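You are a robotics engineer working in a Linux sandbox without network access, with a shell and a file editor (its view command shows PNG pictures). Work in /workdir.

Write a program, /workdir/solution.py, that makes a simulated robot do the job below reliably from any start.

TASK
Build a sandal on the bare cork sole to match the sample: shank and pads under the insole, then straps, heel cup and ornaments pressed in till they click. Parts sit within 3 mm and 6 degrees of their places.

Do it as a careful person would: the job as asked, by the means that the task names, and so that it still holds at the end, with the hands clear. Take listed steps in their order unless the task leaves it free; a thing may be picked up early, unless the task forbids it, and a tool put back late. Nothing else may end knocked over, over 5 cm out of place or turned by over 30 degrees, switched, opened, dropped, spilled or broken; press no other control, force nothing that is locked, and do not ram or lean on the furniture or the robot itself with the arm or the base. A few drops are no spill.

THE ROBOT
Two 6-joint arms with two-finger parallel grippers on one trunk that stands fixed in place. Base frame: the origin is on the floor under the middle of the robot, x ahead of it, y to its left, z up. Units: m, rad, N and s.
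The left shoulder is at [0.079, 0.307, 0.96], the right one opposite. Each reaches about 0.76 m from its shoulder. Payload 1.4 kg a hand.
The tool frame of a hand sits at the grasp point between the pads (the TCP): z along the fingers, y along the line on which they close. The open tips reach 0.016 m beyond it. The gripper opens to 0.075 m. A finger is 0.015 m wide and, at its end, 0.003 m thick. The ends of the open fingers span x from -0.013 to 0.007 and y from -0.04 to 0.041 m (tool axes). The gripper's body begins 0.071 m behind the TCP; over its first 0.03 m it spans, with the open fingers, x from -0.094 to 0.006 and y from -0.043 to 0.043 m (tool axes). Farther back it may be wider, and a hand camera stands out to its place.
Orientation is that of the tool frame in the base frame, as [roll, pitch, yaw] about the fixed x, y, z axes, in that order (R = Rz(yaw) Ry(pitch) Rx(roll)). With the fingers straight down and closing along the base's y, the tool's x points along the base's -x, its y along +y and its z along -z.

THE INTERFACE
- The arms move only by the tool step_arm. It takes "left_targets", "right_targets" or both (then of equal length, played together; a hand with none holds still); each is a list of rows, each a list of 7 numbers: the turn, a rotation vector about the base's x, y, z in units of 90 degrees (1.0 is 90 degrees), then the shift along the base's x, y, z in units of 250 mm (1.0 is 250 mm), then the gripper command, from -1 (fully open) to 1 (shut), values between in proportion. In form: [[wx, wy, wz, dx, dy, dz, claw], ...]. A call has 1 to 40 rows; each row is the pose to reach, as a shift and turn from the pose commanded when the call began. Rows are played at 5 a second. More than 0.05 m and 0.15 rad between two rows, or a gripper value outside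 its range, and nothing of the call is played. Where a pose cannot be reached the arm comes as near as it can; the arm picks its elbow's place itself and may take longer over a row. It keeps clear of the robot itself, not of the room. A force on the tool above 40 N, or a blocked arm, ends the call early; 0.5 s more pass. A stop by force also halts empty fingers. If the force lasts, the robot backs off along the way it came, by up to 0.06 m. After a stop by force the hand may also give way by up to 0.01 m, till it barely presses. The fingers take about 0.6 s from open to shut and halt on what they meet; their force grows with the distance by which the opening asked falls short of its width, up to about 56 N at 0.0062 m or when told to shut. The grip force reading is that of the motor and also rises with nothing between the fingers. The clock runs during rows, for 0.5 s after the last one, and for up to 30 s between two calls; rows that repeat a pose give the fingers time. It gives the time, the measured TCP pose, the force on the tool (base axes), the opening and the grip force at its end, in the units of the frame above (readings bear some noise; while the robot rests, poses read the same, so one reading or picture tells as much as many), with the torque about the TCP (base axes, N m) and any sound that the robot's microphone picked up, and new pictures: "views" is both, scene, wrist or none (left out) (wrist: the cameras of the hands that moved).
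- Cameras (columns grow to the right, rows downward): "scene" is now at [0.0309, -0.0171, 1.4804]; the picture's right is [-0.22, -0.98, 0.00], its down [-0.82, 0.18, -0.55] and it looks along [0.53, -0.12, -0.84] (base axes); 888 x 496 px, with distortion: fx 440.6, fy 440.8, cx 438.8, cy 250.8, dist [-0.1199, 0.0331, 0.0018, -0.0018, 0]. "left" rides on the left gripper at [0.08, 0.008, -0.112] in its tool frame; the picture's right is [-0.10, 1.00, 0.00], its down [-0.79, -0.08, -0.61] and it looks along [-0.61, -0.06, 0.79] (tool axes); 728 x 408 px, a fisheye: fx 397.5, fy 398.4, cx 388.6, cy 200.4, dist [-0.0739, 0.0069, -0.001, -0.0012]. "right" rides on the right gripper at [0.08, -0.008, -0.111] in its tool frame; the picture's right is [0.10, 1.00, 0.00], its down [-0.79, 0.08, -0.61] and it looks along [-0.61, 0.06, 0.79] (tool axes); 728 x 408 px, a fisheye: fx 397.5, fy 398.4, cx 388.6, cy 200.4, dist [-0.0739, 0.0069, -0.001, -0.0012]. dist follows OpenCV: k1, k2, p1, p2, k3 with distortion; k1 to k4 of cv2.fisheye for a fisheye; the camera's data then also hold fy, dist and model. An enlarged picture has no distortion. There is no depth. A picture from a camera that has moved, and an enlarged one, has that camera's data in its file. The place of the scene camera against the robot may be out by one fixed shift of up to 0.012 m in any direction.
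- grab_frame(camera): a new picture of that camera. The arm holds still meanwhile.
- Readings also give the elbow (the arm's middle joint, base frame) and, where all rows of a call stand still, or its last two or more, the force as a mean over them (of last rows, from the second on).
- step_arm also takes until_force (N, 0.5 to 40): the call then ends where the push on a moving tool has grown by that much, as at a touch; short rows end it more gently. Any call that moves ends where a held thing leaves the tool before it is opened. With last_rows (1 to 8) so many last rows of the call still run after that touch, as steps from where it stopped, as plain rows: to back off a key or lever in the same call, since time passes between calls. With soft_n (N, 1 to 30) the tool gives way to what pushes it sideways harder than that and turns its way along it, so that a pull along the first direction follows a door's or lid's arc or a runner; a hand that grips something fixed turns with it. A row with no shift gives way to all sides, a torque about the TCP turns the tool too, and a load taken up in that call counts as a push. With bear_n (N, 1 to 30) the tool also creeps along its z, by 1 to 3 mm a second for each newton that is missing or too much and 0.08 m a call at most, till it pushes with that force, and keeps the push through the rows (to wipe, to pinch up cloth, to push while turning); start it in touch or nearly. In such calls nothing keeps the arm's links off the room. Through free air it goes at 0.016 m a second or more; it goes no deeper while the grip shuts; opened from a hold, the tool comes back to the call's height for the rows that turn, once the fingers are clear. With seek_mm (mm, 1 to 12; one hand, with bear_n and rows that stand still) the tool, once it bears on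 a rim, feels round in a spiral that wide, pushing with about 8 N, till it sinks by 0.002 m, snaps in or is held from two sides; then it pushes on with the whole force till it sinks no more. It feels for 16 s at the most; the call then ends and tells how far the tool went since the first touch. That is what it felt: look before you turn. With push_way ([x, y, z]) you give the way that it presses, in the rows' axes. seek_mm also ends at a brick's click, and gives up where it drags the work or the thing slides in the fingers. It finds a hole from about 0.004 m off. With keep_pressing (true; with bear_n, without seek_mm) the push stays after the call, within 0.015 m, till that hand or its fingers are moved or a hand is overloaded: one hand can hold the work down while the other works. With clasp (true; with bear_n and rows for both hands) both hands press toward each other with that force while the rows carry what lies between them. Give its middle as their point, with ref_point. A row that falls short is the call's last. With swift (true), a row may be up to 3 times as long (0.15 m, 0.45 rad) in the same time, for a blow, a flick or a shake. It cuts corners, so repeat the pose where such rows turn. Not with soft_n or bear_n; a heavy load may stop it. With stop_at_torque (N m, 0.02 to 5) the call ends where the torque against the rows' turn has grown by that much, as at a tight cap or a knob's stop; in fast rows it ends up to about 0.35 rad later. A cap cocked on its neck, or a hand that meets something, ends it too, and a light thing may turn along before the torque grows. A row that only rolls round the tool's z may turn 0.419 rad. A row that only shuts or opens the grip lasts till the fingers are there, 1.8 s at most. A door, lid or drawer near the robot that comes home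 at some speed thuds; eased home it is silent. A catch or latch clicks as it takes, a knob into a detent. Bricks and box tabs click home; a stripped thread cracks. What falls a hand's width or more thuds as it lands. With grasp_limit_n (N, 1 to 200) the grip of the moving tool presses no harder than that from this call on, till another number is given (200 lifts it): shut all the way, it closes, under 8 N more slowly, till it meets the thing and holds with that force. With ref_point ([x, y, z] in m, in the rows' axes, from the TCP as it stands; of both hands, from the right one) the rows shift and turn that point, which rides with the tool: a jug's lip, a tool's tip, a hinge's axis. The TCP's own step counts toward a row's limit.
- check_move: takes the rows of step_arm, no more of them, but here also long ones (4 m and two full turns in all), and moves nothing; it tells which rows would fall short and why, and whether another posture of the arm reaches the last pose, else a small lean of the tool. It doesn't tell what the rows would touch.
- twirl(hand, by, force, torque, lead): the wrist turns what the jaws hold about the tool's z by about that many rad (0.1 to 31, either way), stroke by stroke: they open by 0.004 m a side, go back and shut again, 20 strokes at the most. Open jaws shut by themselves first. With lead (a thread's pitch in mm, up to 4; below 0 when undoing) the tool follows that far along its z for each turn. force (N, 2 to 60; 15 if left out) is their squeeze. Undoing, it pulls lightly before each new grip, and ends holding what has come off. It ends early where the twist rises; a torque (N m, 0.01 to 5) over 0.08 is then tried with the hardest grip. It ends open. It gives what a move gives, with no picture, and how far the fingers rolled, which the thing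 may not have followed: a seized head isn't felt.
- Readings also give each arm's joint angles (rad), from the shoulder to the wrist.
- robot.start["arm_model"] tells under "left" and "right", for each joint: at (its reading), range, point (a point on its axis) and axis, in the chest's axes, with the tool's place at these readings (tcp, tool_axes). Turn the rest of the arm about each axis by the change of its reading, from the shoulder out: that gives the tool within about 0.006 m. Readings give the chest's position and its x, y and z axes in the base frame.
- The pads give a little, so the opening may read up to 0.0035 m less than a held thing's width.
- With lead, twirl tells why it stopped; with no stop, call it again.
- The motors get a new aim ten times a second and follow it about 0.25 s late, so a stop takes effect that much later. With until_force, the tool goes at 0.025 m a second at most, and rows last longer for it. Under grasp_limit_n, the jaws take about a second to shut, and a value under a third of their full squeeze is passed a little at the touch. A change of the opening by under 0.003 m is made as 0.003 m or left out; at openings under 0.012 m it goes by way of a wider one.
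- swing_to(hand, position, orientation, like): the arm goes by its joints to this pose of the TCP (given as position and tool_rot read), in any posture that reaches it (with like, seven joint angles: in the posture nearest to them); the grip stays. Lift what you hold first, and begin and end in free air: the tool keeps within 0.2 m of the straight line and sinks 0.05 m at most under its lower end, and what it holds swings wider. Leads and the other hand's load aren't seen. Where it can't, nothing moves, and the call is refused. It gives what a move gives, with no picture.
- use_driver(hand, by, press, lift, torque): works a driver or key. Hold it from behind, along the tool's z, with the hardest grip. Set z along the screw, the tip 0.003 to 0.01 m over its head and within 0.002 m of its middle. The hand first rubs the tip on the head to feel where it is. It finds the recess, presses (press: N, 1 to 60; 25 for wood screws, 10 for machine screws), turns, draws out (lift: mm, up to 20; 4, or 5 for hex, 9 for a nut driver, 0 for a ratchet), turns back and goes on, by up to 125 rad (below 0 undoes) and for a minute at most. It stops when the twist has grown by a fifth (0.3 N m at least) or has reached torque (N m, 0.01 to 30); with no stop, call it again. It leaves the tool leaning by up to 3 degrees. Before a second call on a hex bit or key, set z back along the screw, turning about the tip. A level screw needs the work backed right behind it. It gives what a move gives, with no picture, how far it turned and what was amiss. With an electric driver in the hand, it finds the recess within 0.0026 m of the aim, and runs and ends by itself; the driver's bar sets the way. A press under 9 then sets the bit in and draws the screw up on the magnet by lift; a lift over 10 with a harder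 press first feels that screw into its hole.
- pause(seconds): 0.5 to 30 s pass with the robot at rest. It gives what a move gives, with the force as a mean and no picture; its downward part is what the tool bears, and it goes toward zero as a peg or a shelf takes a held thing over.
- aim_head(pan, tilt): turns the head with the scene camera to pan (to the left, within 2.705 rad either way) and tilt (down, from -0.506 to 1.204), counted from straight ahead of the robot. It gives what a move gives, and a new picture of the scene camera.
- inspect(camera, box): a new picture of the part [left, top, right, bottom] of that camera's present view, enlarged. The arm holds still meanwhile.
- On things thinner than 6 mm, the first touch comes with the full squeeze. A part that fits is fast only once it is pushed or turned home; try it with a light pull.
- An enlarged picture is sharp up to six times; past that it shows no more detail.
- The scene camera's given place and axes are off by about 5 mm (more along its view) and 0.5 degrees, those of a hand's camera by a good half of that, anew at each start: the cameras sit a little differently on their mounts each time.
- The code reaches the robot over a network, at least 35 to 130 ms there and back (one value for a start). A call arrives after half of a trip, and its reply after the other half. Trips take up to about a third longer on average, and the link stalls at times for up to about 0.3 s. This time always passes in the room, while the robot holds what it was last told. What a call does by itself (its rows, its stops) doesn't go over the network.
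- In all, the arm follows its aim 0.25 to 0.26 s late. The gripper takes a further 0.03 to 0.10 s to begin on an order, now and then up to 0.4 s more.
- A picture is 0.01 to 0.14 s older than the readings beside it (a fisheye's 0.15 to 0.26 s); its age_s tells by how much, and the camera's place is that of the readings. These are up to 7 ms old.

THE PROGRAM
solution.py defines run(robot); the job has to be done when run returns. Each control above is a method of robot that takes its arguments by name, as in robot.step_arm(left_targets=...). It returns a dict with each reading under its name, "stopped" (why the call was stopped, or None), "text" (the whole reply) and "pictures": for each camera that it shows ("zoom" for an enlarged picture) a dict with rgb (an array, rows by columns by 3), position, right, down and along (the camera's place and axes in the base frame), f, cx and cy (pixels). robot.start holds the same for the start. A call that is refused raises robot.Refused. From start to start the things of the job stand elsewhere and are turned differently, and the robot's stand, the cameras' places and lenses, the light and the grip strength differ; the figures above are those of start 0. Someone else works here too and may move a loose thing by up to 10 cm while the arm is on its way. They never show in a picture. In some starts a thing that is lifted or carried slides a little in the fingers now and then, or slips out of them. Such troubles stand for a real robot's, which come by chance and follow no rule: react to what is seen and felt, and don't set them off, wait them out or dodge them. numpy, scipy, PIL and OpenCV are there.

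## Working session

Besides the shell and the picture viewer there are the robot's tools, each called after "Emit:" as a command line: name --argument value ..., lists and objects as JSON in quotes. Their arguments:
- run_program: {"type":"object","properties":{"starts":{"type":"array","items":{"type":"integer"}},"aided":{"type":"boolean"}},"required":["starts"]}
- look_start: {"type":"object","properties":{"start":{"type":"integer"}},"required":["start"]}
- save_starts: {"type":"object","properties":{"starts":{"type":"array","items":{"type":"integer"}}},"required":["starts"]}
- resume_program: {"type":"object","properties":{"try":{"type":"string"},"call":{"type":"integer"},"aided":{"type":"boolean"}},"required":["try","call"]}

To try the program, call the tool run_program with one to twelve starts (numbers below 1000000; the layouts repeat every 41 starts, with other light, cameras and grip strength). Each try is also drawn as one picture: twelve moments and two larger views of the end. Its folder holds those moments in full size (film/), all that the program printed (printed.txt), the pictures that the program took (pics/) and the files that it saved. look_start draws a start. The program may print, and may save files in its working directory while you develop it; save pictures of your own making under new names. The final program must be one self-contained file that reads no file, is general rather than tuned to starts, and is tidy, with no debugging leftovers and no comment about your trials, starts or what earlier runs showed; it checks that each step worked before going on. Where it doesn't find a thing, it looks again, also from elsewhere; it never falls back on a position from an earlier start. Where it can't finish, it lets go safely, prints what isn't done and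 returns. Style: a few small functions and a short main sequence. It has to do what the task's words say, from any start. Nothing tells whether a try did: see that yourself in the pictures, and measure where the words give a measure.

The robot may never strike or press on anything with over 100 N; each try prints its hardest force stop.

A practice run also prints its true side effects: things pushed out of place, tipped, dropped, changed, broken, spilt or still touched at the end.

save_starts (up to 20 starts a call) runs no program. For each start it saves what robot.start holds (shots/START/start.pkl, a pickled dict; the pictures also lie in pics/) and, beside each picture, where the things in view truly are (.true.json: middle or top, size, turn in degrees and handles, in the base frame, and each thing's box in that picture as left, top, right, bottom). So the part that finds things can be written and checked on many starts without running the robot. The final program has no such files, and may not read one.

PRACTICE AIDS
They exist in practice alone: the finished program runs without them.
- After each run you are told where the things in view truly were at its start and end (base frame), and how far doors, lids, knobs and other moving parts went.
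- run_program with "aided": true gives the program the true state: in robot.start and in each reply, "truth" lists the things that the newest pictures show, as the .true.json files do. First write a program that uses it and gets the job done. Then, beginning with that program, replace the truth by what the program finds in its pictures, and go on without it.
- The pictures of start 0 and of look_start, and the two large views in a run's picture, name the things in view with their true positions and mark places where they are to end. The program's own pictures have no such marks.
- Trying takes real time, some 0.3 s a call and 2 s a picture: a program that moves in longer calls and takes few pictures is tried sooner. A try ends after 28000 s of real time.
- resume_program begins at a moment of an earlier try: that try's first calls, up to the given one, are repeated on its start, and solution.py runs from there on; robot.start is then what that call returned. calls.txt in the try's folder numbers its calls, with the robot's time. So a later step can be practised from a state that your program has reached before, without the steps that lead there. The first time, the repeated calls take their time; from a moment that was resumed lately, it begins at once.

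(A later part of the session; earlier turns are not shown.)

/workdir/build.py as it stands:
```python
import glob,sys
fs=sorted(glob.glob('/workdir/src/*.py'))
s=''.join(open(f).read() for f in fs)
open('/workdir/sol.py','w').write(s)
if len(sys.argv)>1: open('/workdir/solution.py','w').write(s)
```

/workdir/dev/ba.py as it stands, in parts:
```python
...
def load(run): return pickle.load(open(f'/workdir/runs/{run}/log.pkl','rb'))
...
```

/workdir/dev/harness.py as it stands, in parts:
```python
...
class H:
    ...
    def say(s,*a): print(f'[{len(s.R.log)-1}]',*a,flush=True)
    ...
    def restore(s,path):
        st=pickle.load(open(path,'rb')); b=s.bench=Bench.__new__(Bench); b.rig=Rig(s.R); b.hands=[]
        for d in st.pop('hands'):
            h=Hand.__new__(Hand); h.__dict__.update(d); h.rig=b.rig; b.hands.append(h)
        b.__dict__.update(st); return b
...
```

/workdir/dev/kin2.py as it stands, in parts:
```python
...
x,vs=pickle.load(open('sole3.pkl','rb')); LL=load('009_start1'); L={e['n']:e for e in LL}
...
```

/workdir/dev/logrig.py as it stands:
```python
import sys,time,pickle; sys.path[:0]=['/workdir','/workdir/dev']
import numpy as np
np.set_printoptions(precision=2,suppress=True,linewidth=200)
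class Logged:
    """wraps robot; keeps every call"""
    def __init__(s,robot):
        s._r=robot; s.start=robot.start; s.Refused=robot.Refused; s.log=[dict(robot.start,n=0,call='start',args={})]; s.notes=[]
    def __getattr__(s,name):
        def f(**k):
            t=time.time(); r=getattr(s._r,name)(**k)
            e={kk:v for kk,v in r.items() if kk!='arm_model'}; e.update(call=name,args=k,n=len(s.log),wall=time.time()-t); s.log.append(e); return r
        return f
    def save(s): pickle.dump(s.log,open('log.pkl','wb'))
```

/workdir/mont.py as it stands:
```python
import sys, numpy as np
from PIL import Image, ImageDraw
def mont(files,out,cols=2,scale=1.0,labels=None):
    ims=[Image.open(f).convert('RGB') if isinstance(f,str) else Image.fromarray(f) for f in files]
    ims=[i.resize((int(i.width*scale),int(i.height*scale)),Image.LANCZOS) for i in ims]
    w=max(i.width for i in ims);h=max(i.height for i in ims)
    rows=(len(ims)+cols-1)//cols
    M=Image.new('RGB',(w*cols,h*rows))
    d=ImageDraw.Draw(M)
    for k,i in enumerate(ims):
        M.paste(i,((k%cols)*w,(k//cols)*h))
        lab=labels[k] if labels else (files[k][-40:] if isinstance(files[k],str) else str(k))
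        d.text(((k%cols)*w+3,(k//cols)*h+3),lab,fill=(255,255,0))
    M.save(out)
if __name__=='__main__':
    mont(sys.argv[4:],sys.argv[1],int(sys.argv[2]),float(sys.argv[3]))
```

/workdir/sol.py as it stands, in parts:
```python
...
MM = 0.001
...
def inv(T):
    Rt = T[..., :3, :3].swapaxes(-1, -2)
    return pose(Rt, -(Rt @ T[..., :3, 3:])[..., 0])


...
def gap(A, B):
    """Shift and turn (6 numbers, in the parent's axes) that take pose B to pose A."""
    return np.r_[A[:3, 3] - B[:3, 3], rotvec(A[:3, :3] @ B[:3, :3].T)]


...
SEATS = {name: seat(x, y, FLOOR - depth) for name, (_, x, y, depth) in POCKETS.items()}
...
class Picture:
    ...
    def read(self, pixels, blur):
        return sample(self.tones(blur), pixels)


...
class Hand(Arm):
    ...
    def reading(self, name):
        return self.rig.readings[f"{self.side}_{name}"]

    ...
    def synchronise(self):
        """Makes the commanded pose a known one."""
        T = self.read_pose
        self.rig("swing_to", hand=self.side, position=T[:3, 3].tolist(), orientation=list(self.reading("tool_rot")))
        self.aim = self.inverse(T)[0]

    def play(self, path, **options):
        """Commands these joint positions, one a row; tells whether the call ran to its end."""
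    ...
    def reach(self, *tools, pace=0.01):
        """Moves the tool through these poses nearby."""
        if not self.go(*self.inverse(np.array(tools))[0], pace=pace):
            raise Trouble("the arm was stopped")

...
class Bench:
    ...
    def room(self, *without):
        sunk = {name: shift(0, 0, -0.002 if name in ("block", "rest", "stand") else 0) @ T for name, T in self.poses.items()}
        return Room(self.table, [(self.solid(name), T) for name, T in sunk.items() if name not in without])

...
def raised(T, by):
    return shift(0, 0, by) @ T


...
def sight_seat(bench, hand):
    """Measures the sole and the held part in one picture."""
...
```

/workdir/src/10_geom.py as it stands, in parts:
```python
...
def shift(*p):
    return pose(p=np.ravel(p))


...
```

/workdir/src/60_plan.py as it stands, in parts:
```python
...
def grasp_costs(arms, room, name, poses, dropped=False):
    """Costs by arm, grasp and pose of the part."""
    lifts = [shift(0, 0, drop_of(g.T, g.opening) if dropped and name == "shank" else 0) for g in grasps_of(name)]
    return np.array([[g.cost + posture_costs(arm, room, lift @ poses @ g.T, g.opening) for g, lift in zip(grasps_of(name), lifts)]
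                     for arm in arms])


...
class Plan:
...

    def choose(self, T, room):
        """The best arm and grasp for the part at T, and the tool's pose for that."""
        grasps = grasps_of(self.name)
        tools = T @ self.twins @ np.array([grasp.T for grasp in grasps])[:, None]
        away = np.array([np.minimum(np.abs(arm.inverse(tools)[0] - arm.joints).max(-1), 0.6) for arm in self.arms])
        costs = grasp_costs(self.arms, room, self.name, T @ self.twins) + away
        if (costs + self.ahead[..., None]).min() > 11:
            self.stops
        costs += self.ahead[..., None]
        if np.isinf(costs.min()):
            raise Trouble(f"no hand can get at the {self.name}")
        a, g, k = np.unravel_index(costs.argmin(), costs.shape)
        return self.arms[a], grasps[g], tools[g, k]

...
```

```bash
cd /workdir; cat src/70_*.py src/80_*.py; cat solution.py; cat dev/harness.py
```

```text
# ---------------------------------------------------------------- the bench

class Bench:
    """The hands, and what is known of where things are."""

    def __init__(self, robot):
        self.rig = Rig(robot)
        self.hands = [Hand(self.rig, side) for side in ("left", "right")]
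        self.table, self.poses, self.built = None, {}, ()
        self.correction = np.eye(4)

    def solid(self, name):
        return sandal(self.built) if name == "sole" else SOLIDS[name]

    def things(self, *without):
        return [(self.solid(name), T) for name, T in self.poses.items() if name not in without]

    def room(self, *without):
        sunk = {name: shift(0, 0, -0.002 if name in ("block", "rest", "stand") else 0) @ T for name, T in self.poses.items()}
        return Room(self.table, [(self.solid(name), T) for name, T in sunk.items() if name not in without])

    def in_view(self, hand, *without):
        """What the hand's camera may see besides these things."""
        near = [(solid, T) for solid, T in self.things(*without) if np.linalg.norm(T[:3, 3] - hand.tool[:3, 3]) < 0.35]
        held = [(SOLIDS[hand.held], hand.tool @ hand.hold)] if hand.held and hand.held not in without else []
        return near + held + [(fingers(round(hand.width, 1)), hand.tool)]

    def park(self, hand):
        goal = TUCKED + [1.1 * hand.outward, 0, 0, 0, 0, 0]
        if np.abs(hand.joints - goal).max() > 0.1:
            hand.go(*(route(hand, goal, self.room()) if self.poses else [np.r_[hand.joints[0], goal[1:]], goal]))

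    def travel(self, hand, goal):
        """Takes a hand to these joint positions, with the other out of the way."""
        self.park(self.hands[hand is self.hands[0]])
        load = apply(hand.hold, few(SOLIDS[hand.held].skin[0])) if hand.held else None
        if not hand.go(*route(hand, goal, self.room(), load)):
            raise Trouble("the arm was stopped on its way")


def overview(bench):
    """The table as seen from straight above, put together from enlarged pictures of the head's camera."""
    for hand in bench.hands:
        bench.park(hand)
    lens = bench.rig("aim_head", pan=0.0, tilt=1.0)["pictures"]["scene"]
    shots = []
    for xs, ys in itertools.product(((0.12, 0.34), (0.33, 0.57), (0.56, 0.9)), ((-0.72, -0.23), (-0.24, 0.24), (0.23, 0.72))):
        corners = np.array(list(itertools.product(xs, ys, [TABLE_Z])))
        pixels = np.clip(raw_pixels(lens, apply(inv(Picture(lens).T), corners)), 0, lens["rgb"].shape[1::-1])
        box = np.r_[pixels.min(0), pixels.max(0)].astype(int).tolist()
        shots.append(bench.rig("inspect", camera="scene", box=box)["pictures"]["zoom"])
    return top_view(shots)


def loose(bench):
    return [name for name in SEATS if name not in bench.built]


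def note(bench, found):
    """Takes down the poses of things that were found, and of the supports that some of them lie on."""
    for name, T in found.items():
        bench.poses[name] = T = settled(name, T)
        if name in SUPPORTS and T[2, 3] > TABLE_Z + 0.006 and name != "buckle":
            bench.poses.setdefault(SUPPORTS[name][0], shift(0, 0, -SUPPORTS[name][1]) @ T)


def survey(bench):
    """Finds what the head's camera shows."""
    view = overview(bench)
    if bench.table is None:
        bench.table = find_table(view)
    back = inv(bench.correction)
    solids = {name: bench.solid(name) for name in ("sole", "sample", "stand", "sign", *loose(bench))}
    found = Finder(view, bench.table + back[:2, 3]).search(solids, {name: back @ T for name, T in bench.poses.items()})
    for name in loose(bench):
        bench.poses.pop(name, None)
    note(bench, {name: bench.correction @ T for name, T in found.items()})


def fit_mount(hand, views):
    """Corrects the place of the hand's camera by where it shows the fingers: views are pictures with their openings."""
    T, info = np.eye(4), belief(np.eye(4), hand.mount, [0.002] * 3 + [0.005] * 3)
    for reach in (30, 20, 12, 8, 5, 3, 3):
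        H, g = info.copy(), info @ gap(np.eye(4), T)
        for picture, width in views:
            picture = picture.placed(hand.mount)
            outline = Outline(picture, fingers(round(width, 1)), T)
            J, (offset, power) = slopes(picture, outline, T), outline.measure(picture, reach)
            w = np.clip(power / 0.6, 0, 1) ** 2 * ~outline.plain * (outline.points[:, 2] > -0.025) * min(1, outline.spacing / 12)
            w /= (1 + (offset / (0.5 * reach)) ** 2) ** 2 / (0.25 * reach) ** -2
            H, g = H + J.T @ (w[:, None] * J), g + J.T @ (w * offset)
        T = nudged(T, np.linalg.solve(H, g))
    hand.mount = inv(T) @ hand.mount


def fit_offsets(bench, sightings, guess):
    """Joint offsets and the sole's pose that agree with all sightings: hand, joint readings, sole in the camera's frame."""
    def sole(x):
        return shift(*x[12:14], 0) @ guess @ pose(turn(2, x[14]))

    def errors(x):
        offsets = dict(zip(bench.hands, x[:12].reshape(2, 6)))
        gaps = [gap(hand.forward(joints + offsets[hand]) @ hand.mount @ seen, sole(x)) for hand, joints, seen in sightings]
        return np.r_[np.ravel(gaps / np.array([0.001, 0.001, 0.001, 0.005, 0.005, 0.003])), x / np.repeat([0.03, 0.008, 0.02], [12, 2, 1])]

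    x = least_squares(errors, np.zeros(15), loss="soft_l1", f_scale=2).x
    bench.hands[0].offsets, bench.hands[1].offsets = x[:12].reshape(2, 6)
    bench.poses["sole"] = sole(x)
    return errors(x)


def calibrate(bench):
    """Each hand looks at the sole and its own fingers from several sides, to learn where it truly is."""
    guess, sightings = bench.poses["sole"], []
    top = guess @ shift(0, 0, TOP * MM)
    for hand in bench.hands:
        spots = viewpoints(hand, bench.room(), top[:3, 3], 0.2, 0.34, 0.09)
        apart, views = hand.forward(spots)[:, 2, 3].copy(), []
        for opening in (75, 20, 60, 35, 50, 75):
            hand.opening, goal = opening, spots[apart.argmax()]
            apart = np.minimum(apart if views else np.inf, np.linalg.norm((spots - goal) * [1.5, 1, 1, 1, 1, 0.5], axis=1))
            bench.travel(hand, goal)
            points = np.r_[apply(bench.poses["sole"], SOLIDS["sole"].points), apply(hand.tool, fingers(opening).points)]
            picture, T = hand.look(points), bench.poses["sole"]
            others = bench.in_view(hand, "sole")
            start = swung(picture, bench.solid("sole"), T, 0.05, others[-1:])
            fit = Fit([(picture, others[-1:])], bench.solid("sole"), T, belief(T, picture.T, [0.02] * 3 + [0.06] * 3),
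                      (30, 24, 16, 12, 8, 5, 3, 3), start, 900)
            views.append((picture, hand.width))
            trace("calibration", hand, picture, bench.solid("sole"), fit, T, others[-1:])
            if fit.quality > 0.5:
                sightings.append((hand, hand.joints - hand.offsets, inv(picture.T) @ fit.T))
                fit_offsets(bench, sightings, guess)
        fit_mount(hand, views)
        if sum(seen[0] is hand for seen in sightings) < 3:
            raise Trouble("a hand's camera does not make out the sole")
    trace("residuals", fit_offsets(bench, sightings, guess)[:-15].reshape(-1, 6).std(0))
    moved_by = shift(bench.poses["sole"][:3, 3] - guess[:3, 3])
    bench.poses.update({name: moved_by @ T for name, T in bench.poses.items() if name != "sole"})
    bench.table, bench.correction = bench.table + moved_by[:2, 3], moved_by @ bench.correction


def trace(*what):
    pass


def refit(bench, hand, picture, name, reach):
    """Fits a resting thing, which is thought to be within reach (metres) of its known place, to a hand's picture."""
    solid, T, others = bench.solid(name), bench.poses[name], bench.in_view(hand, name)
    middle = middle_of(name, T)
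    start = swung(picture, solid, T, reach, others[-1:])
    step = middle_of(name, start) - picture.T[:3, 3]
    start = shift(picture.T[:3, 3] + step * (middle[2] - picture.T[2, 3]) / step[2] - middle) @ T
    roll = 0.1 if name == "heel cup" else 0.012
    prior = belief(start, shift(middle_of(name, start)), [0.01, 0.01, 0.0015, roll, roll, 0.1])
    reaches = np.maximum(np.array([3.5, 2.2, 1.4, 0.8, 0.5]) * MM * picture.scale(middle), 3)
    fit = Fit([(picture, others)], solid, start, prior, reaches)
    trace(name, hand, picture, solid, fit, T, others)
    return fit


def watch(bench, hand, name, reach, wide=False):
    """Looks at a loose part and notes where it is; a wide look notes its neighbours too. Tells whether it was there."""
    points = apply(bench.poses[name], SOLIDS[name].points)
    margin = (0.09 if wide else reach) * np.array([[1, 0, 0], [-1, 0, 0], [0, 1, 0], [0, -1, 0]])
    picture = hand.look((few(points)[:, None] + margin).reshape(-1, 3))
    fit = refit(bench, hand, picture, name, reach)
    if fit.quality < 0.55:
        return False
    bench.poses[name] = fit.T
    for other, T in bench.poses.items():
        pixel = picture.pixels(middle_of(other, T))
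        if wide and other not in (name, "block", "rest") and ((pixel > 0) & (pixel < picture.size)).all():
            fit = refit(bench, hand, picture, other, reach)
            if fit.quality > 0.65 and fit.seen > 100:
                bench.poses[other] = settled(other, fit.T)
    return True


# ---------------------------------------------------------------- handling the parts

SQUEEZE = {"insole": 8, "heel pad": 10, "forefoot pad": 10, "heel cup": 20}


def backed(tool, by):
    return tool @ shift(0, 0, -by)


def raised(T, by):
    return shift(0, 0, by) @ T


def approach(bench, name, plan):
    """Brings a hand close to the part and sees exactly where that lies. Gives the hand, the grasp and the tool's pose."""
    last = None
    for _ in range(6):
        hand, grasp, tool = plan.choose(bench.poses[name], bench.room(name))
        off = gap(backed(tool, 0.035), hand.tool)
        if hand is last and np.linalg.norm(off[:3]) < 0.006 and np.linalg.norm(off[3:]) < 0.06:
            return hand, grasp, tool
        standoffs = [0.035] if hand is last else [by for by in (0.09, 0.07, 0.05, 0.035) if hand.inverse(backed(tool, by))[1] > 0.03]
        hand.opening = grasp.opening if hand is last else max(grasp.opening, 60)
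        bench.travel(hand, hand.inverse(backed(tool, standoffs[0]))[0])
        if not watch(bench, hand, name, 0.008 if hand is last else 0.025, wide=hand is not last):
            raise Trouble(f"the {name} is not where it was")
        last = hand
    raise Trouble(f"the hand does not get to the {name}")


def check_hold(bench, hand, picture, spread):
    """Measures how the part sits between the fingers."""
    name, tool = hand.held, hand.tool
    T, others = tool @ hand.hold, bench.in_view(hand, hand.held)
    reaches = np.maximum(np.array([3, 2, 1.2, 0.8, 0.5]) * MM * picture.scale(tool[:3, 3]), 3)
    fit = Fit([(picture, others)], SOLIDS[name], T, belief(T, tool @ shift(0, 0, 0.012), spread), reaches)
    trace("hold " + name, hand, picture, SOLIDS[name], fit, T, others)
    if fit.quality < 0.5:
        raise Trouble(f"the {name} is not held as it should be")
    hand.hold = inv(tool) @ fit.T


def held_points(hand):
    return apply(hand.tool @ hand.hold, few(SOLIDS[hand.held].points))


def pick(bench, name, plan):
    hand, grasp, tool = approach(bench, name, plan)
    hand.opening = grasp.opening
    hand.reach(backed(tool, 0.02), tool)
    for _ in range(3):
        off = gap(tool, hand.tool)
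        trace("at grasp", off * 1000)
        if abs(off[2]) < 0.8 * MM and np.linalg.norm(off[:3]) < 2.5 * MM:
            break
        hand.reach(tool)
    hand.grip(0, grasp_limit_n=SQUEEZE.get(name, 30))
    hand.hold = shift((inv(hand.tool) @ tool)[:3, 3] * [1, 0, 1]) @ inv(grasp.T)
    hand.held = name
    trace("gripped", name, hand.width, grasp.width, hand.reading("finger_force"))
    del bench.poses[name]
    hand.reach(raised(tool, 0.025))
    check_hold(bench, hand, hand.look(held_points(hand)), [0.001, 0.0005, 0.001, 0.04, 0.04, 0.04])
    return hand, grasp


def let_go(bench, hand, opening):
    """Opens the fingers and draws them back."""
    name, T, tool = hand.held, hand.tool @ hand.hold, hand.tool
    hand.grip(max(opening, 12))
    hand.held = None
    hand.reach(backed(tool, 0.012), backed(tool, 0.035))
    return T


def put_down(bench, hand, grasp, goal):
    name = hand.held
    bench.travel(hand, hand.inverse(raised(goal, 0.02) @ inv(hand.hold))[0])
    check_hold(bench, hand, hand.look(held_points(hand)), [0.001, 0.0003, 0.001, 0.01, 0.03, 0.01])
    hand.reach(raised(goal, 0.005) @ inv(hand.hold), raised(goal, -0.001) @ inv(hand.hold), pace=0.005)
    trace("put down", gap(hand.tool @ hand.hold, goal) * 1000)
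    bench.poses[name] = settled(name, let_go(bench, hand, grasp.opening))


def sight_seat(bench, hand):
    """Measures the sole and the held part in one picture."""
    seat_pose = bench.poses["sole"] @ SEATS[hand.held]
    around = apply(seat_pose, np.array(list(itertools.product((-0.055, 0.055), (-0.06, 0.06), (0.01,)))))
    picture = hand.look(np.r_[around, held_points(hand)])
    check_hold(bench, hand, picture, [0.001, 0.0003, 0.001, 0.01, 0.03, 0.01])
    T, others = bench.poses["sole"], bench.in_view(hand, "sole")
    reaches = np.maximum(np.array([4, 2.5, 1.5, 0.8, 0.5]) * MM * picture.scale(seat_pose[:3, 3]), 3)
    start = swung(picture, bench.solid("sole"), T, 0.008, others[-2:])
    fit = Fit([(picture, others)], bench.solid("sole"), T, belief(T, seat_pose, [0.004, 0.004, 0.002, 0.01, 0.01, 0.02]), reaches, start, 1500)
    trace("sole", hand, picture, bench.solid("sole"), fit, T, others)
    if fit.quality < 0.5:
        raise Trouble("the sole is not where it was")
    bench.poses["sole"] = fit.T
import sys; sys.path[:0]=['/workdir','/workdir/dev']
from harness import *
def run(robot):
    h=H(robot)
    try:
        b=h.restore('/workdir/runs/016_start1/state48.pkl')
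        for x in b.hands: x.held=x.hold=None
        name='shank'; plan=Plan(b.hands,name,b.poses['sole']@SEATS[name],b.room(name))
        hand,grasp=pick(b,name,plan)
        goal,seated=plan.goal(hand,inv(hand.hold),grasp.opening,grasp.final); twin=inv(plan.seats[0])@goal
        tool=lambda up: raised(b.poses['sole']@SEATS[name]@twin,up)@inv(hand.hold)
        b.travel(hand,hand.inverse(tool(.03))[0]); sight_seat(b,hand)
        hand.reach(tool(.010)); sight_seat(b,hand); h.say(gap(hand.tool,tool(.010))*U)
        pickle.dump(twin,open('twin.pkl','wb')); h.check()
    finally: h.R.save()
import sys,time,pickle,os; sys.path[:0]=['/workdir','/workdir/dev']
import sol
from sol import *
from logrig import Logged
np.set_printoptions(precision=1,suppress=True,linewidth=200)
U=np.array([1e3]*3+[57.3]*3)
class H:
    def __init__(s,robot):
        s.R=Logged(robot); s.fits=[]; s.t0=time.time(); sol.trace=s.trace; s.bench=None
    def say(s,*a): print(f'[{len(s.R.log)-1}]',*a,flush=True)
    def trace(s,what,*a):
        if a and isinstance(a[0],Hand) and len(a)>3 and isinstance(a[3],Fit):
            hand,p,solid,fit,T=a[:5]; others=a[5] if len(a)>5 else ()
            o=Outline(p,solid,fit.T,others,700); im=(255*(p.rgb/255.)**.7).astype(np.uint8)
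            if len(o.points):
                off,pw=o.measure(p,3)
                for x,u,b in zip(o.pixels,off,pw): cv2.circle(im,tuple((x*16).astype(int)),16,(0,255,0) if abs(u)<1.5 and b>.3 else (255,0,255),-1,cv2.LINE_AA,4)
            n=len(s.R.log)-1; cv2.imwrite(f'f{n:04d}_{what.replace(" ","_")}.jpg',im[...,::-1])
            s.say(what,hand.side[0],f'q {fit.quality:.2f} n {fit.seen}',gap(fit.T,T)*U)
        else: s.say(what,*a)
    def check(s,tag=''):
        b=s.bench; st=dict(table=b.table,poses=b.poses,built=b.built,correction=b.correction,hands=[{k:v for k,v in h.__dict__.items() if k!='rig'} for h in b.hands])
        n=len(s.R.log)-1; pickle.dump(st,open(f'state{n}.pkl','wb')); s.say('CHECKPOINT',tag,'t',b.rig.readings['time_s'],'wall',round(time.time()-s.t0))
    def restore(s,path):
        st=pickle.load(open(path,'rb')); b=s.bench=Bench.__new__(Bench); b.rig=Rig(s.R); b.hands=[]
        for d in st.pop('hands'):
            h=Hand.__new__(Hand); h.__dict__.update(d); h.rig=b.rig; b.hands.append(h)
        b.__dict__.update(st); return b
    def truth(s):
        d={}
        for e in s.R.log:
            for t in e.get('truth') or []: d[t['name']]=t
        return d
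    def compare(s):
        from tf import TRUE
        np.set_printoptions(precision=1)
        tr=s.truth(); out=[]
        for n,T in s.bench.poses.items():
            k=[x for kk,x in tr.items() if kk.startswith(TRUE.get(n,n))]
            if k: out.append(f"{n[:6]} {(middle_of(n,T)-k[0]['centre'])*1e3}")
        s.say(' '.join(out))
```

```bash
cd /workdir; python3 - <<'E'
import re
p='src/60_plan.py'; s=open(p).read()
s=s.replace('''    def choose(self, T, room):
        """The best arm and grasp for the part at T, and the tool's pose for that."""''','''    def choose(self, T, room, habit):
        """The best arm and grasp for the part at T, and the tool's pose for that. Habit favours the present posture."""''')
s=s.replace('''        costs = grasp_costs(self.arms, room, self.name, T @ self.twins) + away
        if (costs + self.ahead[..., None]).min() > 11:
            self.stops
        costs += self.ahead[..., None]
''','''        costs = grasp_costs(self.arms, room, self.name, T @ self.twins)
        if (costs + self.ahead[..., None]).min() > 10.5:
            self.stops
        costs += self.ahead[..., None] + habit * away
''')
open(p,'w').write(s)
p='src/80_work.py'; s=open(p).read()
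s=s.replace('''    for _ in range(6):
        hand, grasp, tool = plan.choose(bench.poses[name], bench.room(name))''','''    for habit in (1, 4, 20, 40, 80, 80):
        hand, grasp, tool = plan.choose(bench.poses[name], bench.room(name), habit)''')
open(p,'w').write(s)
E
python3 build.py; cat dev/logrig.py; cat dev/replay.py; ls runs
```

```text
import sys,time,pickle; sys.path[:0]=['/workdir','/workdir/dev']
import numpy as np
np.set_printoptions(precision=2,suppress=True,linewidth=200)
class Logged:
    """wraps robot; keeps every call"""
    def __init__(s,robot):
        s._r=robot; s.start=robot.start; s.Refused=robot.Refused; s.log=[dict(robot.start,n=0,call='start',args={})]; s.notes=[]
    def __getattr__(s,name):
        def f(**k):
            t=time.time(); r=getattr(s._r,name)(**k)
            e={kk:v for kk,v in r.items() if kk!='arm_model'}; e.update(call=name,args=k,n=len(s.log),wall=time.time()-t); s.log.append(e); return r
        return f
    def save(s): pickle.dump(s.log,open('log.pkl','wb'))
from harness import *
class Done(BaseException): pass
class Replay:
    class Refused(Exception): pass
    def __init__(s,run): s.L=pickle.load(open(f'/workdir/runs/{run}/log.pkl','rb')); s.start=s.L[0]; s.i=0
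    def __getattr__(s,name):
        def f(**k):
            s.i+=1
            if s.i>=len(s.L): raise Done
            assert s.L[s.i]['call']==name,(s.i,name,s.L[s.i]['call']); return s.L[s.i]
        return f
003_start1
004_start1
005_start1
006_start1
007_start1
008_start1
009_start1
010_start1
011_start0
011_start1
011_start2
011_start3
011_start4
011_start5
011_start6
011_start7
011_start8
011_start9
012_start1
013_start17
014_start1
015_start1
016_start1
017_start1
```

Emit:
resume_program --try "016_start1" --call 48 --aided true

```text
start 1: the program ran to its end; ended at 143 s after 17 calls; force stops 0; side effects: sd shank is still touched; picture: runs/018_start1/film.png
truly, at the start (base frame, m): cork sole middle [0.469, -0.041, 0.757], turned -180.0 degrees; shoe shank middle [0.551, 0.269, 0.755], turned 153.0 degrees; heel pad middle [0.648, 0.252, 0.744], turned 70.0 degrees; forefoot pad middle [0.463, 0.159, 0.744], turned -9.0 degrees; leather insole middle [0.344, 0.203, 0.756], turned 174.0 degrees; heel cup middle [0.467, -0.251, 0.763], turned 175.0 degrees; toe strap middle [0.341, -0.083, 0.749], turned 13.0 degrees; wide strap middle [0.309, -0.253, 0.757], turned -78.0 degrees; instep strap middle [0.621, -0.466, 0.753], turned -133.0 degrees; small dome stud middle [0.367, -0.228, 0.747], turned -10.0 degrees; sandal buckle middle [0.601, -0.367, 0.762], turned 178.0 degrees; large dome stud middle [0.514, -0.439, 0.747], turned -109.0 degrees; insole rest middle [0.344, 0.204, 0.747], turned -96.0 degrees; vacuum flask middle [0.4, -0.82, 1.086], turned 0.0 degrees; ornament stand middle [0.564, -0.366, 0.749], turned -92.0 degrees; shank block middle [0.551, 0.269, 0.746], turned -117.0 degrees
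truly, at the end (base frame, m): cork sole middle [0.469, -0.041, 0.757], turned -180.0 degrees; shoe shank middle [0.47, -0.022, 0.777], turned 0.0 degrees; heel pad middle [0.648, 0.252, 0.744], turned 70.0 degrees; forefoot pad middle [0.463, 0.159, 0.744], turned -9.0 degrees; leather insole middle [0.344, 0.203, 0.756], turned 174.0 degrees; heel cup middle [0.467, -0.251, 0.763], turned 175.0 degrees; toe strap middle [0.341, -0.083, 0.749], turned 13.0 degrees; wide strap middle [0.309, -0.253, 0.757], turned -78.0 degrees; instep strap middle [0.621, -0.466, 0.753], turned -133.0 degrees; small dome stud middle [0.367, -0.228, 0.747], turned -10.0 degrees; sandal buckle middle [0.601, -0.367, 0.762], turned 178.0 degrees; large dome stud middle [0.514, -0.439, 0.747], turned -109.0 degrees; finished sandal middle [0.614, 0.021, 0.795], turned 174.0 degrees; sample sign middle [0.64, -0.255, 0.765], turned -90.0 degrees; shank block middle [0.551, 0.269, 0.746], turned -117.0 degrees; ornament stand middle [0.564, -0.366, 0.749], turned -92.0 degrees
[5] shank l q 0.96 n 362 [ 6.1 -1.5 -1.4 -0.7  0.6 -1.9]
[5] heel pad l q 0.60 n 500 [ 5.7 -4.1 -3.2 -0.   0.1 -0.1]
[7] shank l q 0.91 n 389 [ 0.2  2.3 -0.3  0.3 -0.2  0.4]
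[8] at grasp [  3.5   0.1   0.8   0.9 -10.    3.1]
[9] at grasp [ 1.8  0.7  0.3  0.6 -6.6 -0. ]
[10] gripped shank 13.0 13.999999999985999 26.8
[12] hold shank l q 0.90 n 275 [ 0.4  0.9 -0.1  0.6 -0.   0. ]
[15] hold shank l q 0.93 n 268 [-0.2  0.1  0.1 -0.1  0.3 -0.1]
[15] sole l q 0.86 n 515 [-2.9 -2.7  1.4 -0.4  0.2 -0.6]
[17] hold shank l q 0.95 n 271 [ 0.1  0.4  0.3  0.1 -0.1  0. ]
[17] sole l q 0.89 n 509 [-0.3 -0.5  0.1 -0.1  0.   0.1]
[17] [-0.4  2.5 -1.1  0.5  0.1  0.2]
[17] CHECKPOINT  t 143.2 wall 20
```

```bash
cd /workdir; ls runs/018_start1; python3 mont.py v/m.png 3 0.7 runs/018_start1/f0007* runs/018_start1/f0012* runs/018_start1/f0015_sole* runs/018_start1/f0017_hold* runs/018_start1/f0017_sole*; cat runs/018_start1/calls.txt | tail -20 | cut -c1-150
```

```text
calls.txt
f0005_heel_pad.jpg
f0005_shank.jpg
f0007_shank.jpg
f0012_hold_shank.jpg
f0015_hold_shank.jpg
f0015_sole.jpg
f0017_hold_shank.jpg
f0017_sole.jpg
film
film.png
log.pkl
pics
printed.txt
solution.py
state17.pkl
twin.pkl
46 108.2 s inspect
47 111.5 s step_arm
48 111.6 s inspect
49 117.4 s step_arm
50 118.7 s step_arm
51 123.6 s step_arm
52 124.6 s step_arm
53 124.7 s inspect
54 127.0 s step_arm
55 127.1 s inspect
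56 129.6 s step_arm
57 130.6 s step_arm
58 131.9 s step_arm
59 133.9 s step_arm
60 134.0 s inspect
61 139.2 s step_arm
62 141.2 s step_arm
63 141.2 s inspect
64 143.2 s step_arm
65 143.2 s inspect
```

View /workdir/v/m.png

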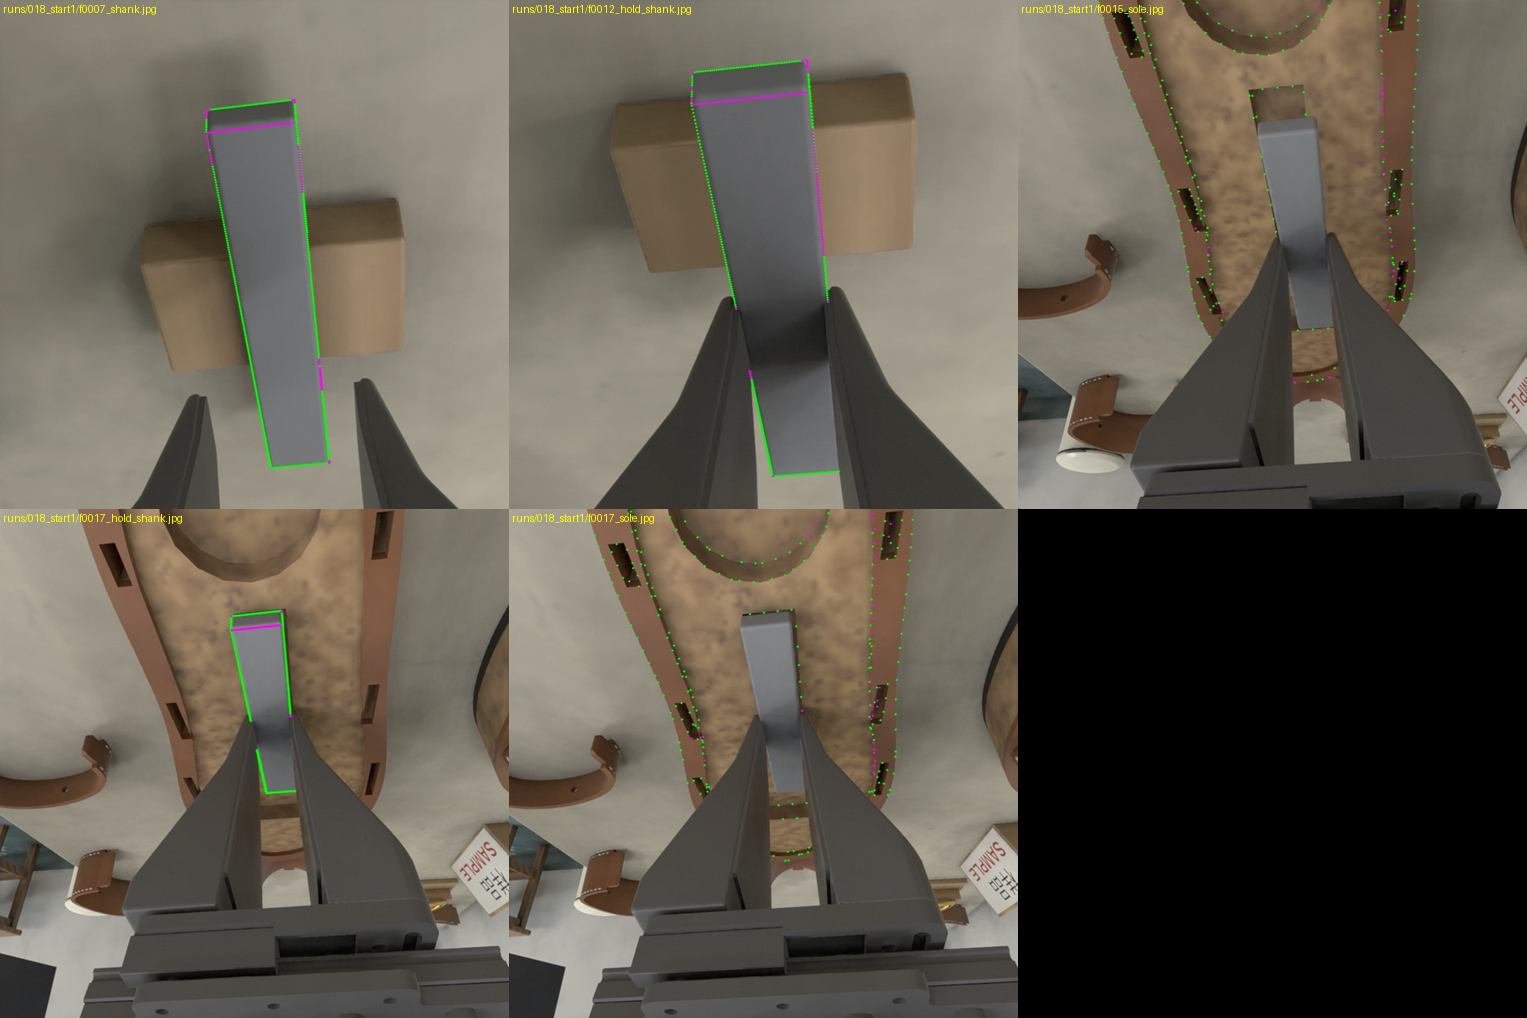

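```bash
cd /workdir
cat > solution.py <<'E'
import sys; sys.path[:0]=['/workdir','/workdir/dev']
from harness import *
def run(robot):
    h=H(robot)
    try:
        b=h.restore('/workdir/runs/018_start1/state17.pkl'); twin=pickle.load(open('/workdir/runs/018_start1/twin.pkl','rb'))
        hand=b.hands[0]; name='shank'
        seat=lambda up: raised(b.poses['sole']@SEATS[name]@twin,up)
        tool=lambda up: seat(up)@inv(hand.hold)
        err=lambda: gap(hand.tool@hand.hold,seat(0))*U
        for k,off in enumerate([(0,0),(2,0),(0,2),(-2,-2)]):
            S=shift(off[0]*MM,off[1]*MM,0)
            hand.reach(S@tool(.012),S@tool(.008)); h.say('before',err(),hand.reading('ft_force'))
            t0=b.rig.readings['time_s']
            hand.play([hand.aim+hand.offsets]*3,bear_n=10,seek_mm=5,push_way=[0,0,-1])
            r=b.rig.readings; h.say('after',err(),hand.reading('ft_force'),round(r['time_s']-t0,1),r['stopped']); print(r['text'][:600] if k==0 else [l for l in r['text'].split('\n') if 'seek' in l or 'sank' in l or 'felt' in l])
            sight_seat(b,hand); h.say('seen',err())
            hand.synchronise(); h.say('sync',err())
            hand.reach(raised(hand.tool,.012))
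    finally: h.R.save()
E
```

```text
(no output)
```

Emit:
resume_program --try "018_start1" --call 65 --aided true

```text
start 1: the program ran to its end; ended at 237 s after 20 calls; force stops 0; side effects: sd shank is still touched; picture: runs/019_start1/film.png
truly, at the start (base frame, m): cork sole middle [0.469, -0.041, 0.757], turned -180.0 degrees; shoe shank middle [0.551, 0.269, 0.755], turned 153.0 degrees; heel pad middle [0.648, 0.252, 0.744], turned 70.0 degrees; forefoot pad middle [0.463, 0.159, 0.744], turned -9.0 degrees; leather insole middle [0.344, 0.203, 0.756], turned 174.0 degrees; heel cup middle [0.467, -0.251, 0.763], turned 175.0 degrees; toe strap middle [0.341, -0.083, 0.749], turned 13.0 degrees; wide strap middle [0.309, -0.253, 0.757], turned -78.0 degrees; instep strap middle [0.621, -0.466, 0.753], turned -133.0 degrees; small dome stud middle [0.367, -0.228, 0.747], turned -10.0 degrees; sandal buckle middle [0.601, -0.367, 0.762], turned 178.0 degrees; large dome stud middle [0.514, -0.439, 0.747], turned -109.0 degrees; insole rest middle [0.344, 0.204, 0.747], turned -96.0 degrees; vacuum flask middle [0.4, -0.82, 1.086], turned 0.0 degrees; ornament stand middle [0.564, -0.366, 0.749], turned -92.0 degrees; shank block middle [0.551, 0.269, 0.746], turned -117.0 degrees
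truly, at the end (base frame, m): cork sole middle [0.47, -0.041, 0.757], turned 180.0 degrees; shoe shank middle [0.471, -0.023, 0.781], turned -2.0 degrees; heel pad middle [0.648, 0.252, 0.744], turned 70.0 degrees; forefoot pad middle [0.463, 0.159, 0.744], turned -9.0 degrees; leather insole middle [0.344, 0.203, 0.756], turned 174.0 degrees; heel cup middle [0.467, -0.251, 0.763], turned 175.0 degrees; toe strap middle [0.341, -0.083, 0.749], turned 13.0 degrees; wide strap middle [0.309, -0.253, 0.757], turned -78.0 degrees; instep strap middle [0.621, -0.466, 0.753], turned -133.0 degrees; small dome stud middle [0.367, -0.228, 0.747], turned -10.0 degrees; sandal buckle middle [0.601, -0.367, 0.762], turned 178.0 degrees; large dome stud middle [0.514, -0.439, 0.747], turned -109.0 degrees; finished sandal middle [0.614, 0.021, 0.795], turned 174.0 degrees; sample sign middle [0.64, -0.255, 0.765], turned -90.0 degrees; shank block middle [0.551, 0.269, 0.746], turned -117.0 degrees; ornament stand middle [0.564, -0.366, 0.749], turned -92.0 degrees
[1] before [ 0.5  2.8  5.5  0.3 -0.1  0.3] [0.9, -1.0, 0.7]
[2] after [ 0.8  1.4  4.3 -3.9 -4.8  0.2] [1.6, -1.4, 7.7] 17.6 None
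time_s: 162.8
left_position: [0.4684, -0.0165, 0.7866]
left_tool_rot: [3.098, 0.403, 1.573]
left_ft_force: [1.6, -1.4, 7.7]
left_mean force: [-0.48, 0.85, 8.36]
left_moment: [0.05, 0.07, 0.0]
left_width: 0.013
left_finger_force: 26.6
left_joint angles: [0.628, 0.963, 0.0, 1.182, 0.714, 1.276, -0.888]
left_elbow: [0.2521, 0.1609, 1.1111]
right_position: [0.122, -0.4107, 1.0329]
right_tool_rot: [3.127, 0.222, 2.054]
right_ft_force: [0.9, -0.5, 0.1]
right_mean force: [0.57, -0.16, 0.52]
right_moment: [-0.01, -0.05, -0.02]
right_width: 0.0746
right_finger_force: 0.0
right_joint angles: [-1.08, -0.
[3] hold shank l q 1.00 n 218 [-0.1  0.3 -0.4  0.4  0.1  0.2]
[3] sole l q 0.92 n 501 [-0.1  1.  -2.5  0.3  0.1 -0.1]
[3] seen [ 0.7  0.8  6.3 -3.8 -4.9  0.5]
[4] sync [ 2.2  0.5  8.5 -4.1 -5.1  0.7]
[6] before [1.1 1.4 7.3 0.2 0.1 0.1] [-2.6, 2.2, 2.0]
[7] after [ 3.7  2.7  5.3 -2.9 -1.9 -0. ] [-5.0, 1.8, 7.9] 18.0 None
[]
[8] hold shank l q 0.99 n 226 [-0.  -0.1 -0.2  1.2 -0.1  0.3]
[8] sole l q 0.91 n 495 [ 3.1  2.8 -0.7  0.2 -0.   0.4]
[8] seen [ 0.6 -0.1  5.8 -1.9 -2.  -0.2]
[9] sync [-0.3 -2.1  8.  -2.2 -1.9 -0.2]
[11] before [-2.1  2.   8.  -0.1  0.2 -0.2] [-2.8, 1.4, 0.4]
[12] after [-0.6  2.1  6.1 -6.1 -4.9 -1.1] [-2.0, -0.2, 8.7] 18.1 None
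[]
[13] hold shank l q 0.79 n 242 [ 0.1  1.8 -1.4  2.3 -0.1  0.5]
[13] sole l q 0.91 n 495 [-0.5  1.  -0.4  0.1 -0.1  0. ]
[13] seen [-0.1  2.9  5.1 -3.9 -4.8 -0.7]
[14] sync [-0.4 -0.3  7.4 -4.5 -4.9 -0.8]
[16] before [-1.4 -0.7  7.2 -0.3  0.1 -0.1] [1.1, -0.5, 1.4]
[17] after [ 1.6  1.1  5.  -3.2 -0.6 -0.4] [-4.8, 1.2, 9.1] 17.5 None
[]
[18] hold shank l q 0.91 n 226 [-0.1  0.3  0.1  0.   0.  -0.2]
[18] sole l q 0.87 n 481 [ 1.1 -1.1  0.6 -0.1 -0.2  0.1]
[18] seen [ 0.5  2.4  4.5 -3.1 -0.3 -0.7]
[19] sync [ 0.1  1.1  6.4 -3.4 -0.  -0.8]
```

```bash
cd /workdir; python3 - <<'E'
import pickle
L=pickle.load(open('runs/019_start1/log.pkl','rb'))
for i in (2,7,12,17): print(i,[k for k in L[i].keys()] if i==2 else '', L[i]['text'][800:].replace('\n',' | ')[-700:],'\n')
E
python3 mont.py v/m.png 4 0.55 runs/019_start1/f00*_hold*
```

```text
2 ['stopped', 'text', 'time_s', 'left_position', 'left_tool_rot', 'left_ft_force', 'left_mean force', 'left_moment', 'left_width', 'left_finger_force', 'left_joint angles', 'left_elbow', 'right_position', 'right_tool_rot', 'right_ft_force', 'right_mean force', 'right_moment', 'right_width', 'right_finger_force', 'right_joint angles', 'right_elbow', "left joints allow a turn about the tool's z of", 'the left tool went since the first touch', 'chest position', 'chest axes', 'head pan, tilt', 'truth', 'pictures', 'call', 'args', 'n', 'wall'] 0.0006] | chest position: [-0.0002, -0.0002, 0.9599] | chest axes: [[1.0, 0.0, 0.0001], [0.0, 1.0, 0.0], [-0.0001, 0.0, 1.0]] | head pan, tilt: [0.0, 1.0] 

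7  2] | chest position: [-0.0002, -0.0002, 0.9599] | chest axes: [[1.0, 0.0, 0.0002], [0.0, 1.0, 0.0], [-0.0002, 0.0, 1.0]] | head pan, tilt: [0.0, 1.0] 

12  02] | chest position: [-0.0002, -0.0002, 0.9599] | chest axes: [[1.0, 0.0, 0.0001], [0.0, 1.0, 0.0], [-0.0001, 0.0, 1.0]] | head pan, tilt: [0.0, 1.0] 

17  .0004] | chest position: [-0.0003, -0.0002, 0.9599] | chest axes: [[1.0, 0.0, 0.0002], [0.0, 1.0, 0.0], [-0.0002, 0.0, 1.0]] | head pan, tilt: [0.0, 1.0] 
```

View /workdir/v/m.png

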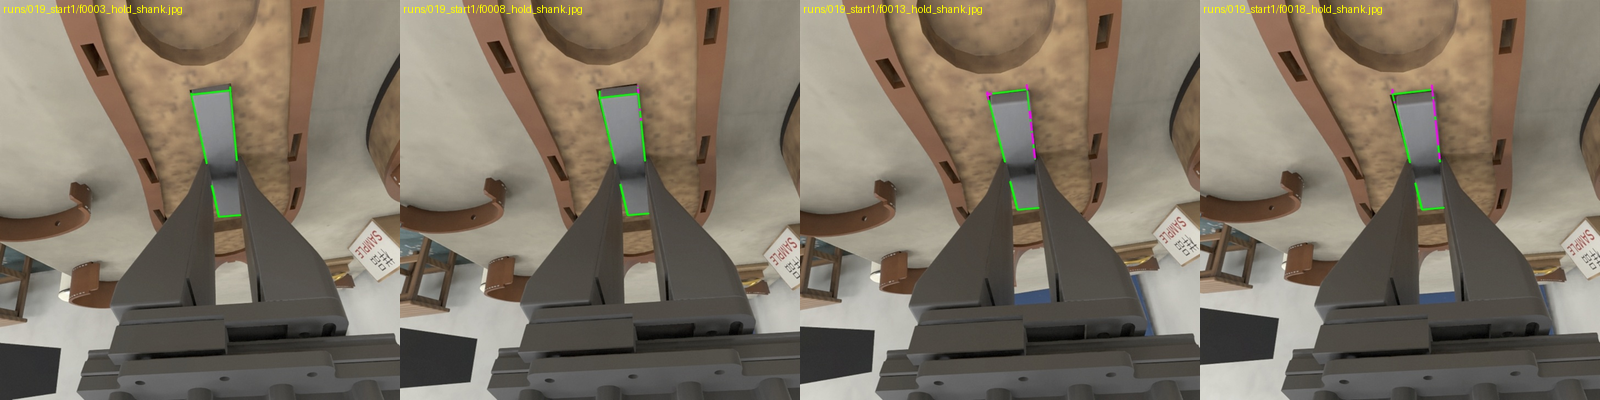

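```bash
cd /workdir; python3 - <<'E'
import pickle
L=pickle.load(open('runs/019_start1/log.pkl','rb'))
for e in L:
    t={x['name']:x for x in e.get('truth') or []}
    if 'cork sole' in t: print(e['n'],e['call'],t['cork sole']['centre'],t['cork sole']['yaw'],{k:v for k,v in t.get('shoe shank',{}).items() if k in('centre','yaw','tilt')})
    if 'the left tool went since the first touch' in e: print('   went',e['the left tool went since the first touch'])
print(t['cork sole'])
E
cat dev/kin2.py | head -60; ls dev
```

```text
0 start [0.469, -0.041, 0.757] -180.0 {'centre': [0.47, -0.022, 0.777], 'yaw': 0.0, 'tilt': 0}
1 step_arm [0.469, -0.041, 0.757] 180.0 {'centre': [0.471, -0.022, 0.774], 'yaw': 0.0, 'tilt': 0}
2 step_arm [0.47, -0.041, 0.757] 180.0 {'centre': [0.472, -0.024, 0.774], 'yaw': 1.0, 'tilt': 6}
   went [-0.0007, -0.0003, 0.0006]
3 inspect [0.47, -0.041, 0.757] 180.0 {'centre': [0.472, -0.024, 0.774], 'yaw': 1.0, 'tilt': 6}
4 swing_to [0.47, -0.041, 0.757] 180.0 {'centre': [0.472, -0.024, 0.774], 'yaw': 1.0, 'tilt': 6}
5 step_arm [0.469, -0.041, 0.757] -180.0 {'centre': [0.47, -0.022, 0.782], 'yaw': 1.0, 'tilt': 5}
6 step_arm [0.469, -0.041, 0.757] -180.0 {'centre': [0.471, -0.023, 0.774], 'yaw': 0.0, 'tilt': 1}
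7 step_arm [0.47, -0.041, 0.757] 180.0 {'centre': [0.472, -0.024, 0.773], 'yaw': 0.0, 'tilt': 3}
   went [0.0001, -0.0003, -0.0002]
8 inspect [0.47, -0.041, 0.757] 180.0 {'centre': [0.472, -0.024, 0.773], 'yaw': 0.0, 'tilt': 3}
9 swing_to [0.47, -0.041, 0.757] 180.0 {'centre': [0.472, -0.024, 0.774], 'yaw': 0.0, 'tilt': 2}
10 step_arm [0.47, -0.041, 0.757] 180.0 {'centre': [0.471, -0.023, 0.78], 'yaw': 0.0, 'tilt': 2}
11 step_arm [0.47, -0.041, 0.757] 180.0 {'centre': [0.47, -0.021, 0.774], 'yaw': 0.0, 'tilt': 0}
12 step_arm [0.47, -0.041, 0.757] 180.0 {'centre': [0.471, -0.023, 0.774], 'yaw': -1.0, 'tilt': 5}
   went [-0.0002, -0.0001, 0.0002]
13 inspect [0.47, -0.041, 0.757] 180.0 {'centre': [0.471, -0.023, 0.774], 'yaw': -1.0, 'tilt': 5}
14 swing_to [0.47, -0.041, 0.757] 180.0 {'centre': [0.471, -0.023, 0.774], 'yaw': -1.0, 'tilt': 5}
15 step_arm [0.47, -0.041, 0.757] 180.0 {'centre': [0.47, -0.022, 0.783], 'yaw': -1.0, 'tilt': 4}
16 step_arm [0.47, -0.041, 0.757] 180.0 {'centre': [0.472, -0.022, 0.774], 'yaw': 0.0, 'tilt': 3}
17 step_arm [0.47, -0.041, 0.757] 180.0 {'centre': [0.472, -0.024, 0.773], 'yaw': -2.0, 'tilt': 0}
   went [0.0002, -0.0007, -0.0004]
18 inspect [0.47, -0.041, 0.757] 180.0 {'centre': [0.472, -0.024, 0.773], 'yaw': -2.0, 'tilt': 0}
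19 swing_to [0.47, -0.041, 0.757] 180.0 {'centre': [0.472, -0.024, 0.773], 'yaw': -2.0, 'tilt': 0}
20 step_arm [0.47, -0.041, 0.757] 180.0 {'centre': [0.471, -0.023, 0.781], 'yaw': -2.0, 'tilt': 0}
{'name': 'cork sole', 'centre': [0.47, -0.041, 0.757], 'size': [0.098, 0.254, 0.034], 'yaw': 180.0, 'tilt': 0, 'foot_top_z': [0.74, 0.774]}
from ba import *
from arm0 import Arm
from scipy.optimize import least_squares
x,vs=pickle.load(open('sole3.pkl','rb')); LL=load('009_start1'); L={e['n']:e for e in LL}
A={h:Arm(None,h) for h in('left','right')}
D=[]
for n,T in vs:
    e=L[n]; h=e['args']['camera']; p=Picture(e['pictures']['zoom']); Tt=toolT(e,h); u=A[h].ik(Tt)[0]
    D.append((h,u,inv(p.T)@T,inv(Tt)@p.T))
M0={h:pose(Rotation.from_matrix([d[3][:3,:3] for d in D if d[0]==h]).mean().as_matrix(),np.mean([d[3][:3,3] for d in D if d[0]==h],0)) for h in A}
def grav(a,u):
    T,J,pts=a.fk(u,True); ax=J[3:].T
    ms=[(1.4,(pts[1]+pts[2])/2,1),(1.0,(pts[2]+pts[3])/2,2),(0.45,(pts[3]+pts[4])/2,3),(0.4,pts[4]+T[:3,2]*0.02,4),(0.6,T[:3,3]+T[:3,:3]@[-0.03,0,-0.085],5)]
    return np.array([sum(m*np.cross(c-pts[i],[0,0,-9.81])@ax[i] for m,c,k in ms if k>=i) for i in range(6)])
G=[grav(A[d[0]],d[1]) for d in D]; print(np.array(G).round(2))
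def res(x,mode,raw=False):
    S=pose(turn(2,np.pi+x[2]),[0.469+x[0],-0.041+x[1],0.74]); r=[]
    for (h,u,C,_),g in zip(D,G):
        k=h=='right'; o=x[3+6*k:9+6*k]; M=nudged(M0[h],x[15+6*k:21+6*k]); du=o.copy()
        if mode>0: du=du+x[27:33]*g
        if mode>1: du=du+x[33:39]*np.tanh(g/0.05)
        if mode>2: du=du+x[39+6*k:45+6*k]*(u-[0,.3,1.5,.8,0,0])
        e=gap(A[h].fk(u+du)@M@C,S); r.append(e)
    r=np.array(r)
    if raw: return r
    return np.r_[(r/[.0005,.0005,.0007,.004,.004,.002]).ravel(),x[:3]/[.0005,.0005,.005],x[3:15]/.05,x[15:27]/np.tile([.003]*3+[.005]*3,2),x[27:33]/.02,x[33:39]/.02,x[39:]/.02]
for mode in range(4):
    s=least_squares(res,np.zeros(51),args=(mode,)); r=res(s.x,mode,True)*[1e3,1e3,1e3,57.3,57.3,57.3]
    print('mode',mode,'rms',r.std(0),'\n off deg',np.degrees(s.x[3:15]),'\n mount',s.x[15:27]*np.tile([1e3]*3+[57.3]*3,2),'\n sag deg/Nm',np.degrees(s.x[27:33]),'backl',np.degrees(s.x[33:39]),'scale',s.x[39:], s.x[:3])
print(np.c_[[d[1] for d in D],r].round(2))
print('raw',(res(np.zeros(51),0,True)*[1e3,1e3,1e3,57.3,57.3,57.3]).round(1))
__pycache__
an1.py
arm0.py
ba.py
buckle.pkl
c1.py
c2.py
cache_top.py
cup.pkl
harness.py
instep.pkl
kin.py
kin2.py
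lay.py
lay0.py
logrig.py
m_cup.py
m_finger.py
m_orn.py
m_sole.py
m_sole2.py
m_strap.py
replay.py
show.py
sole.pkl
sole2.pkl
sole3.pkl
stitch.py
t1.py
t2.py
t3.py
t4.py
t5.py
t6.py
tf.py
tg.py
toe.pkl
tp.py
tp2.py
unwrap.py
wide.pkl
x0.py
```

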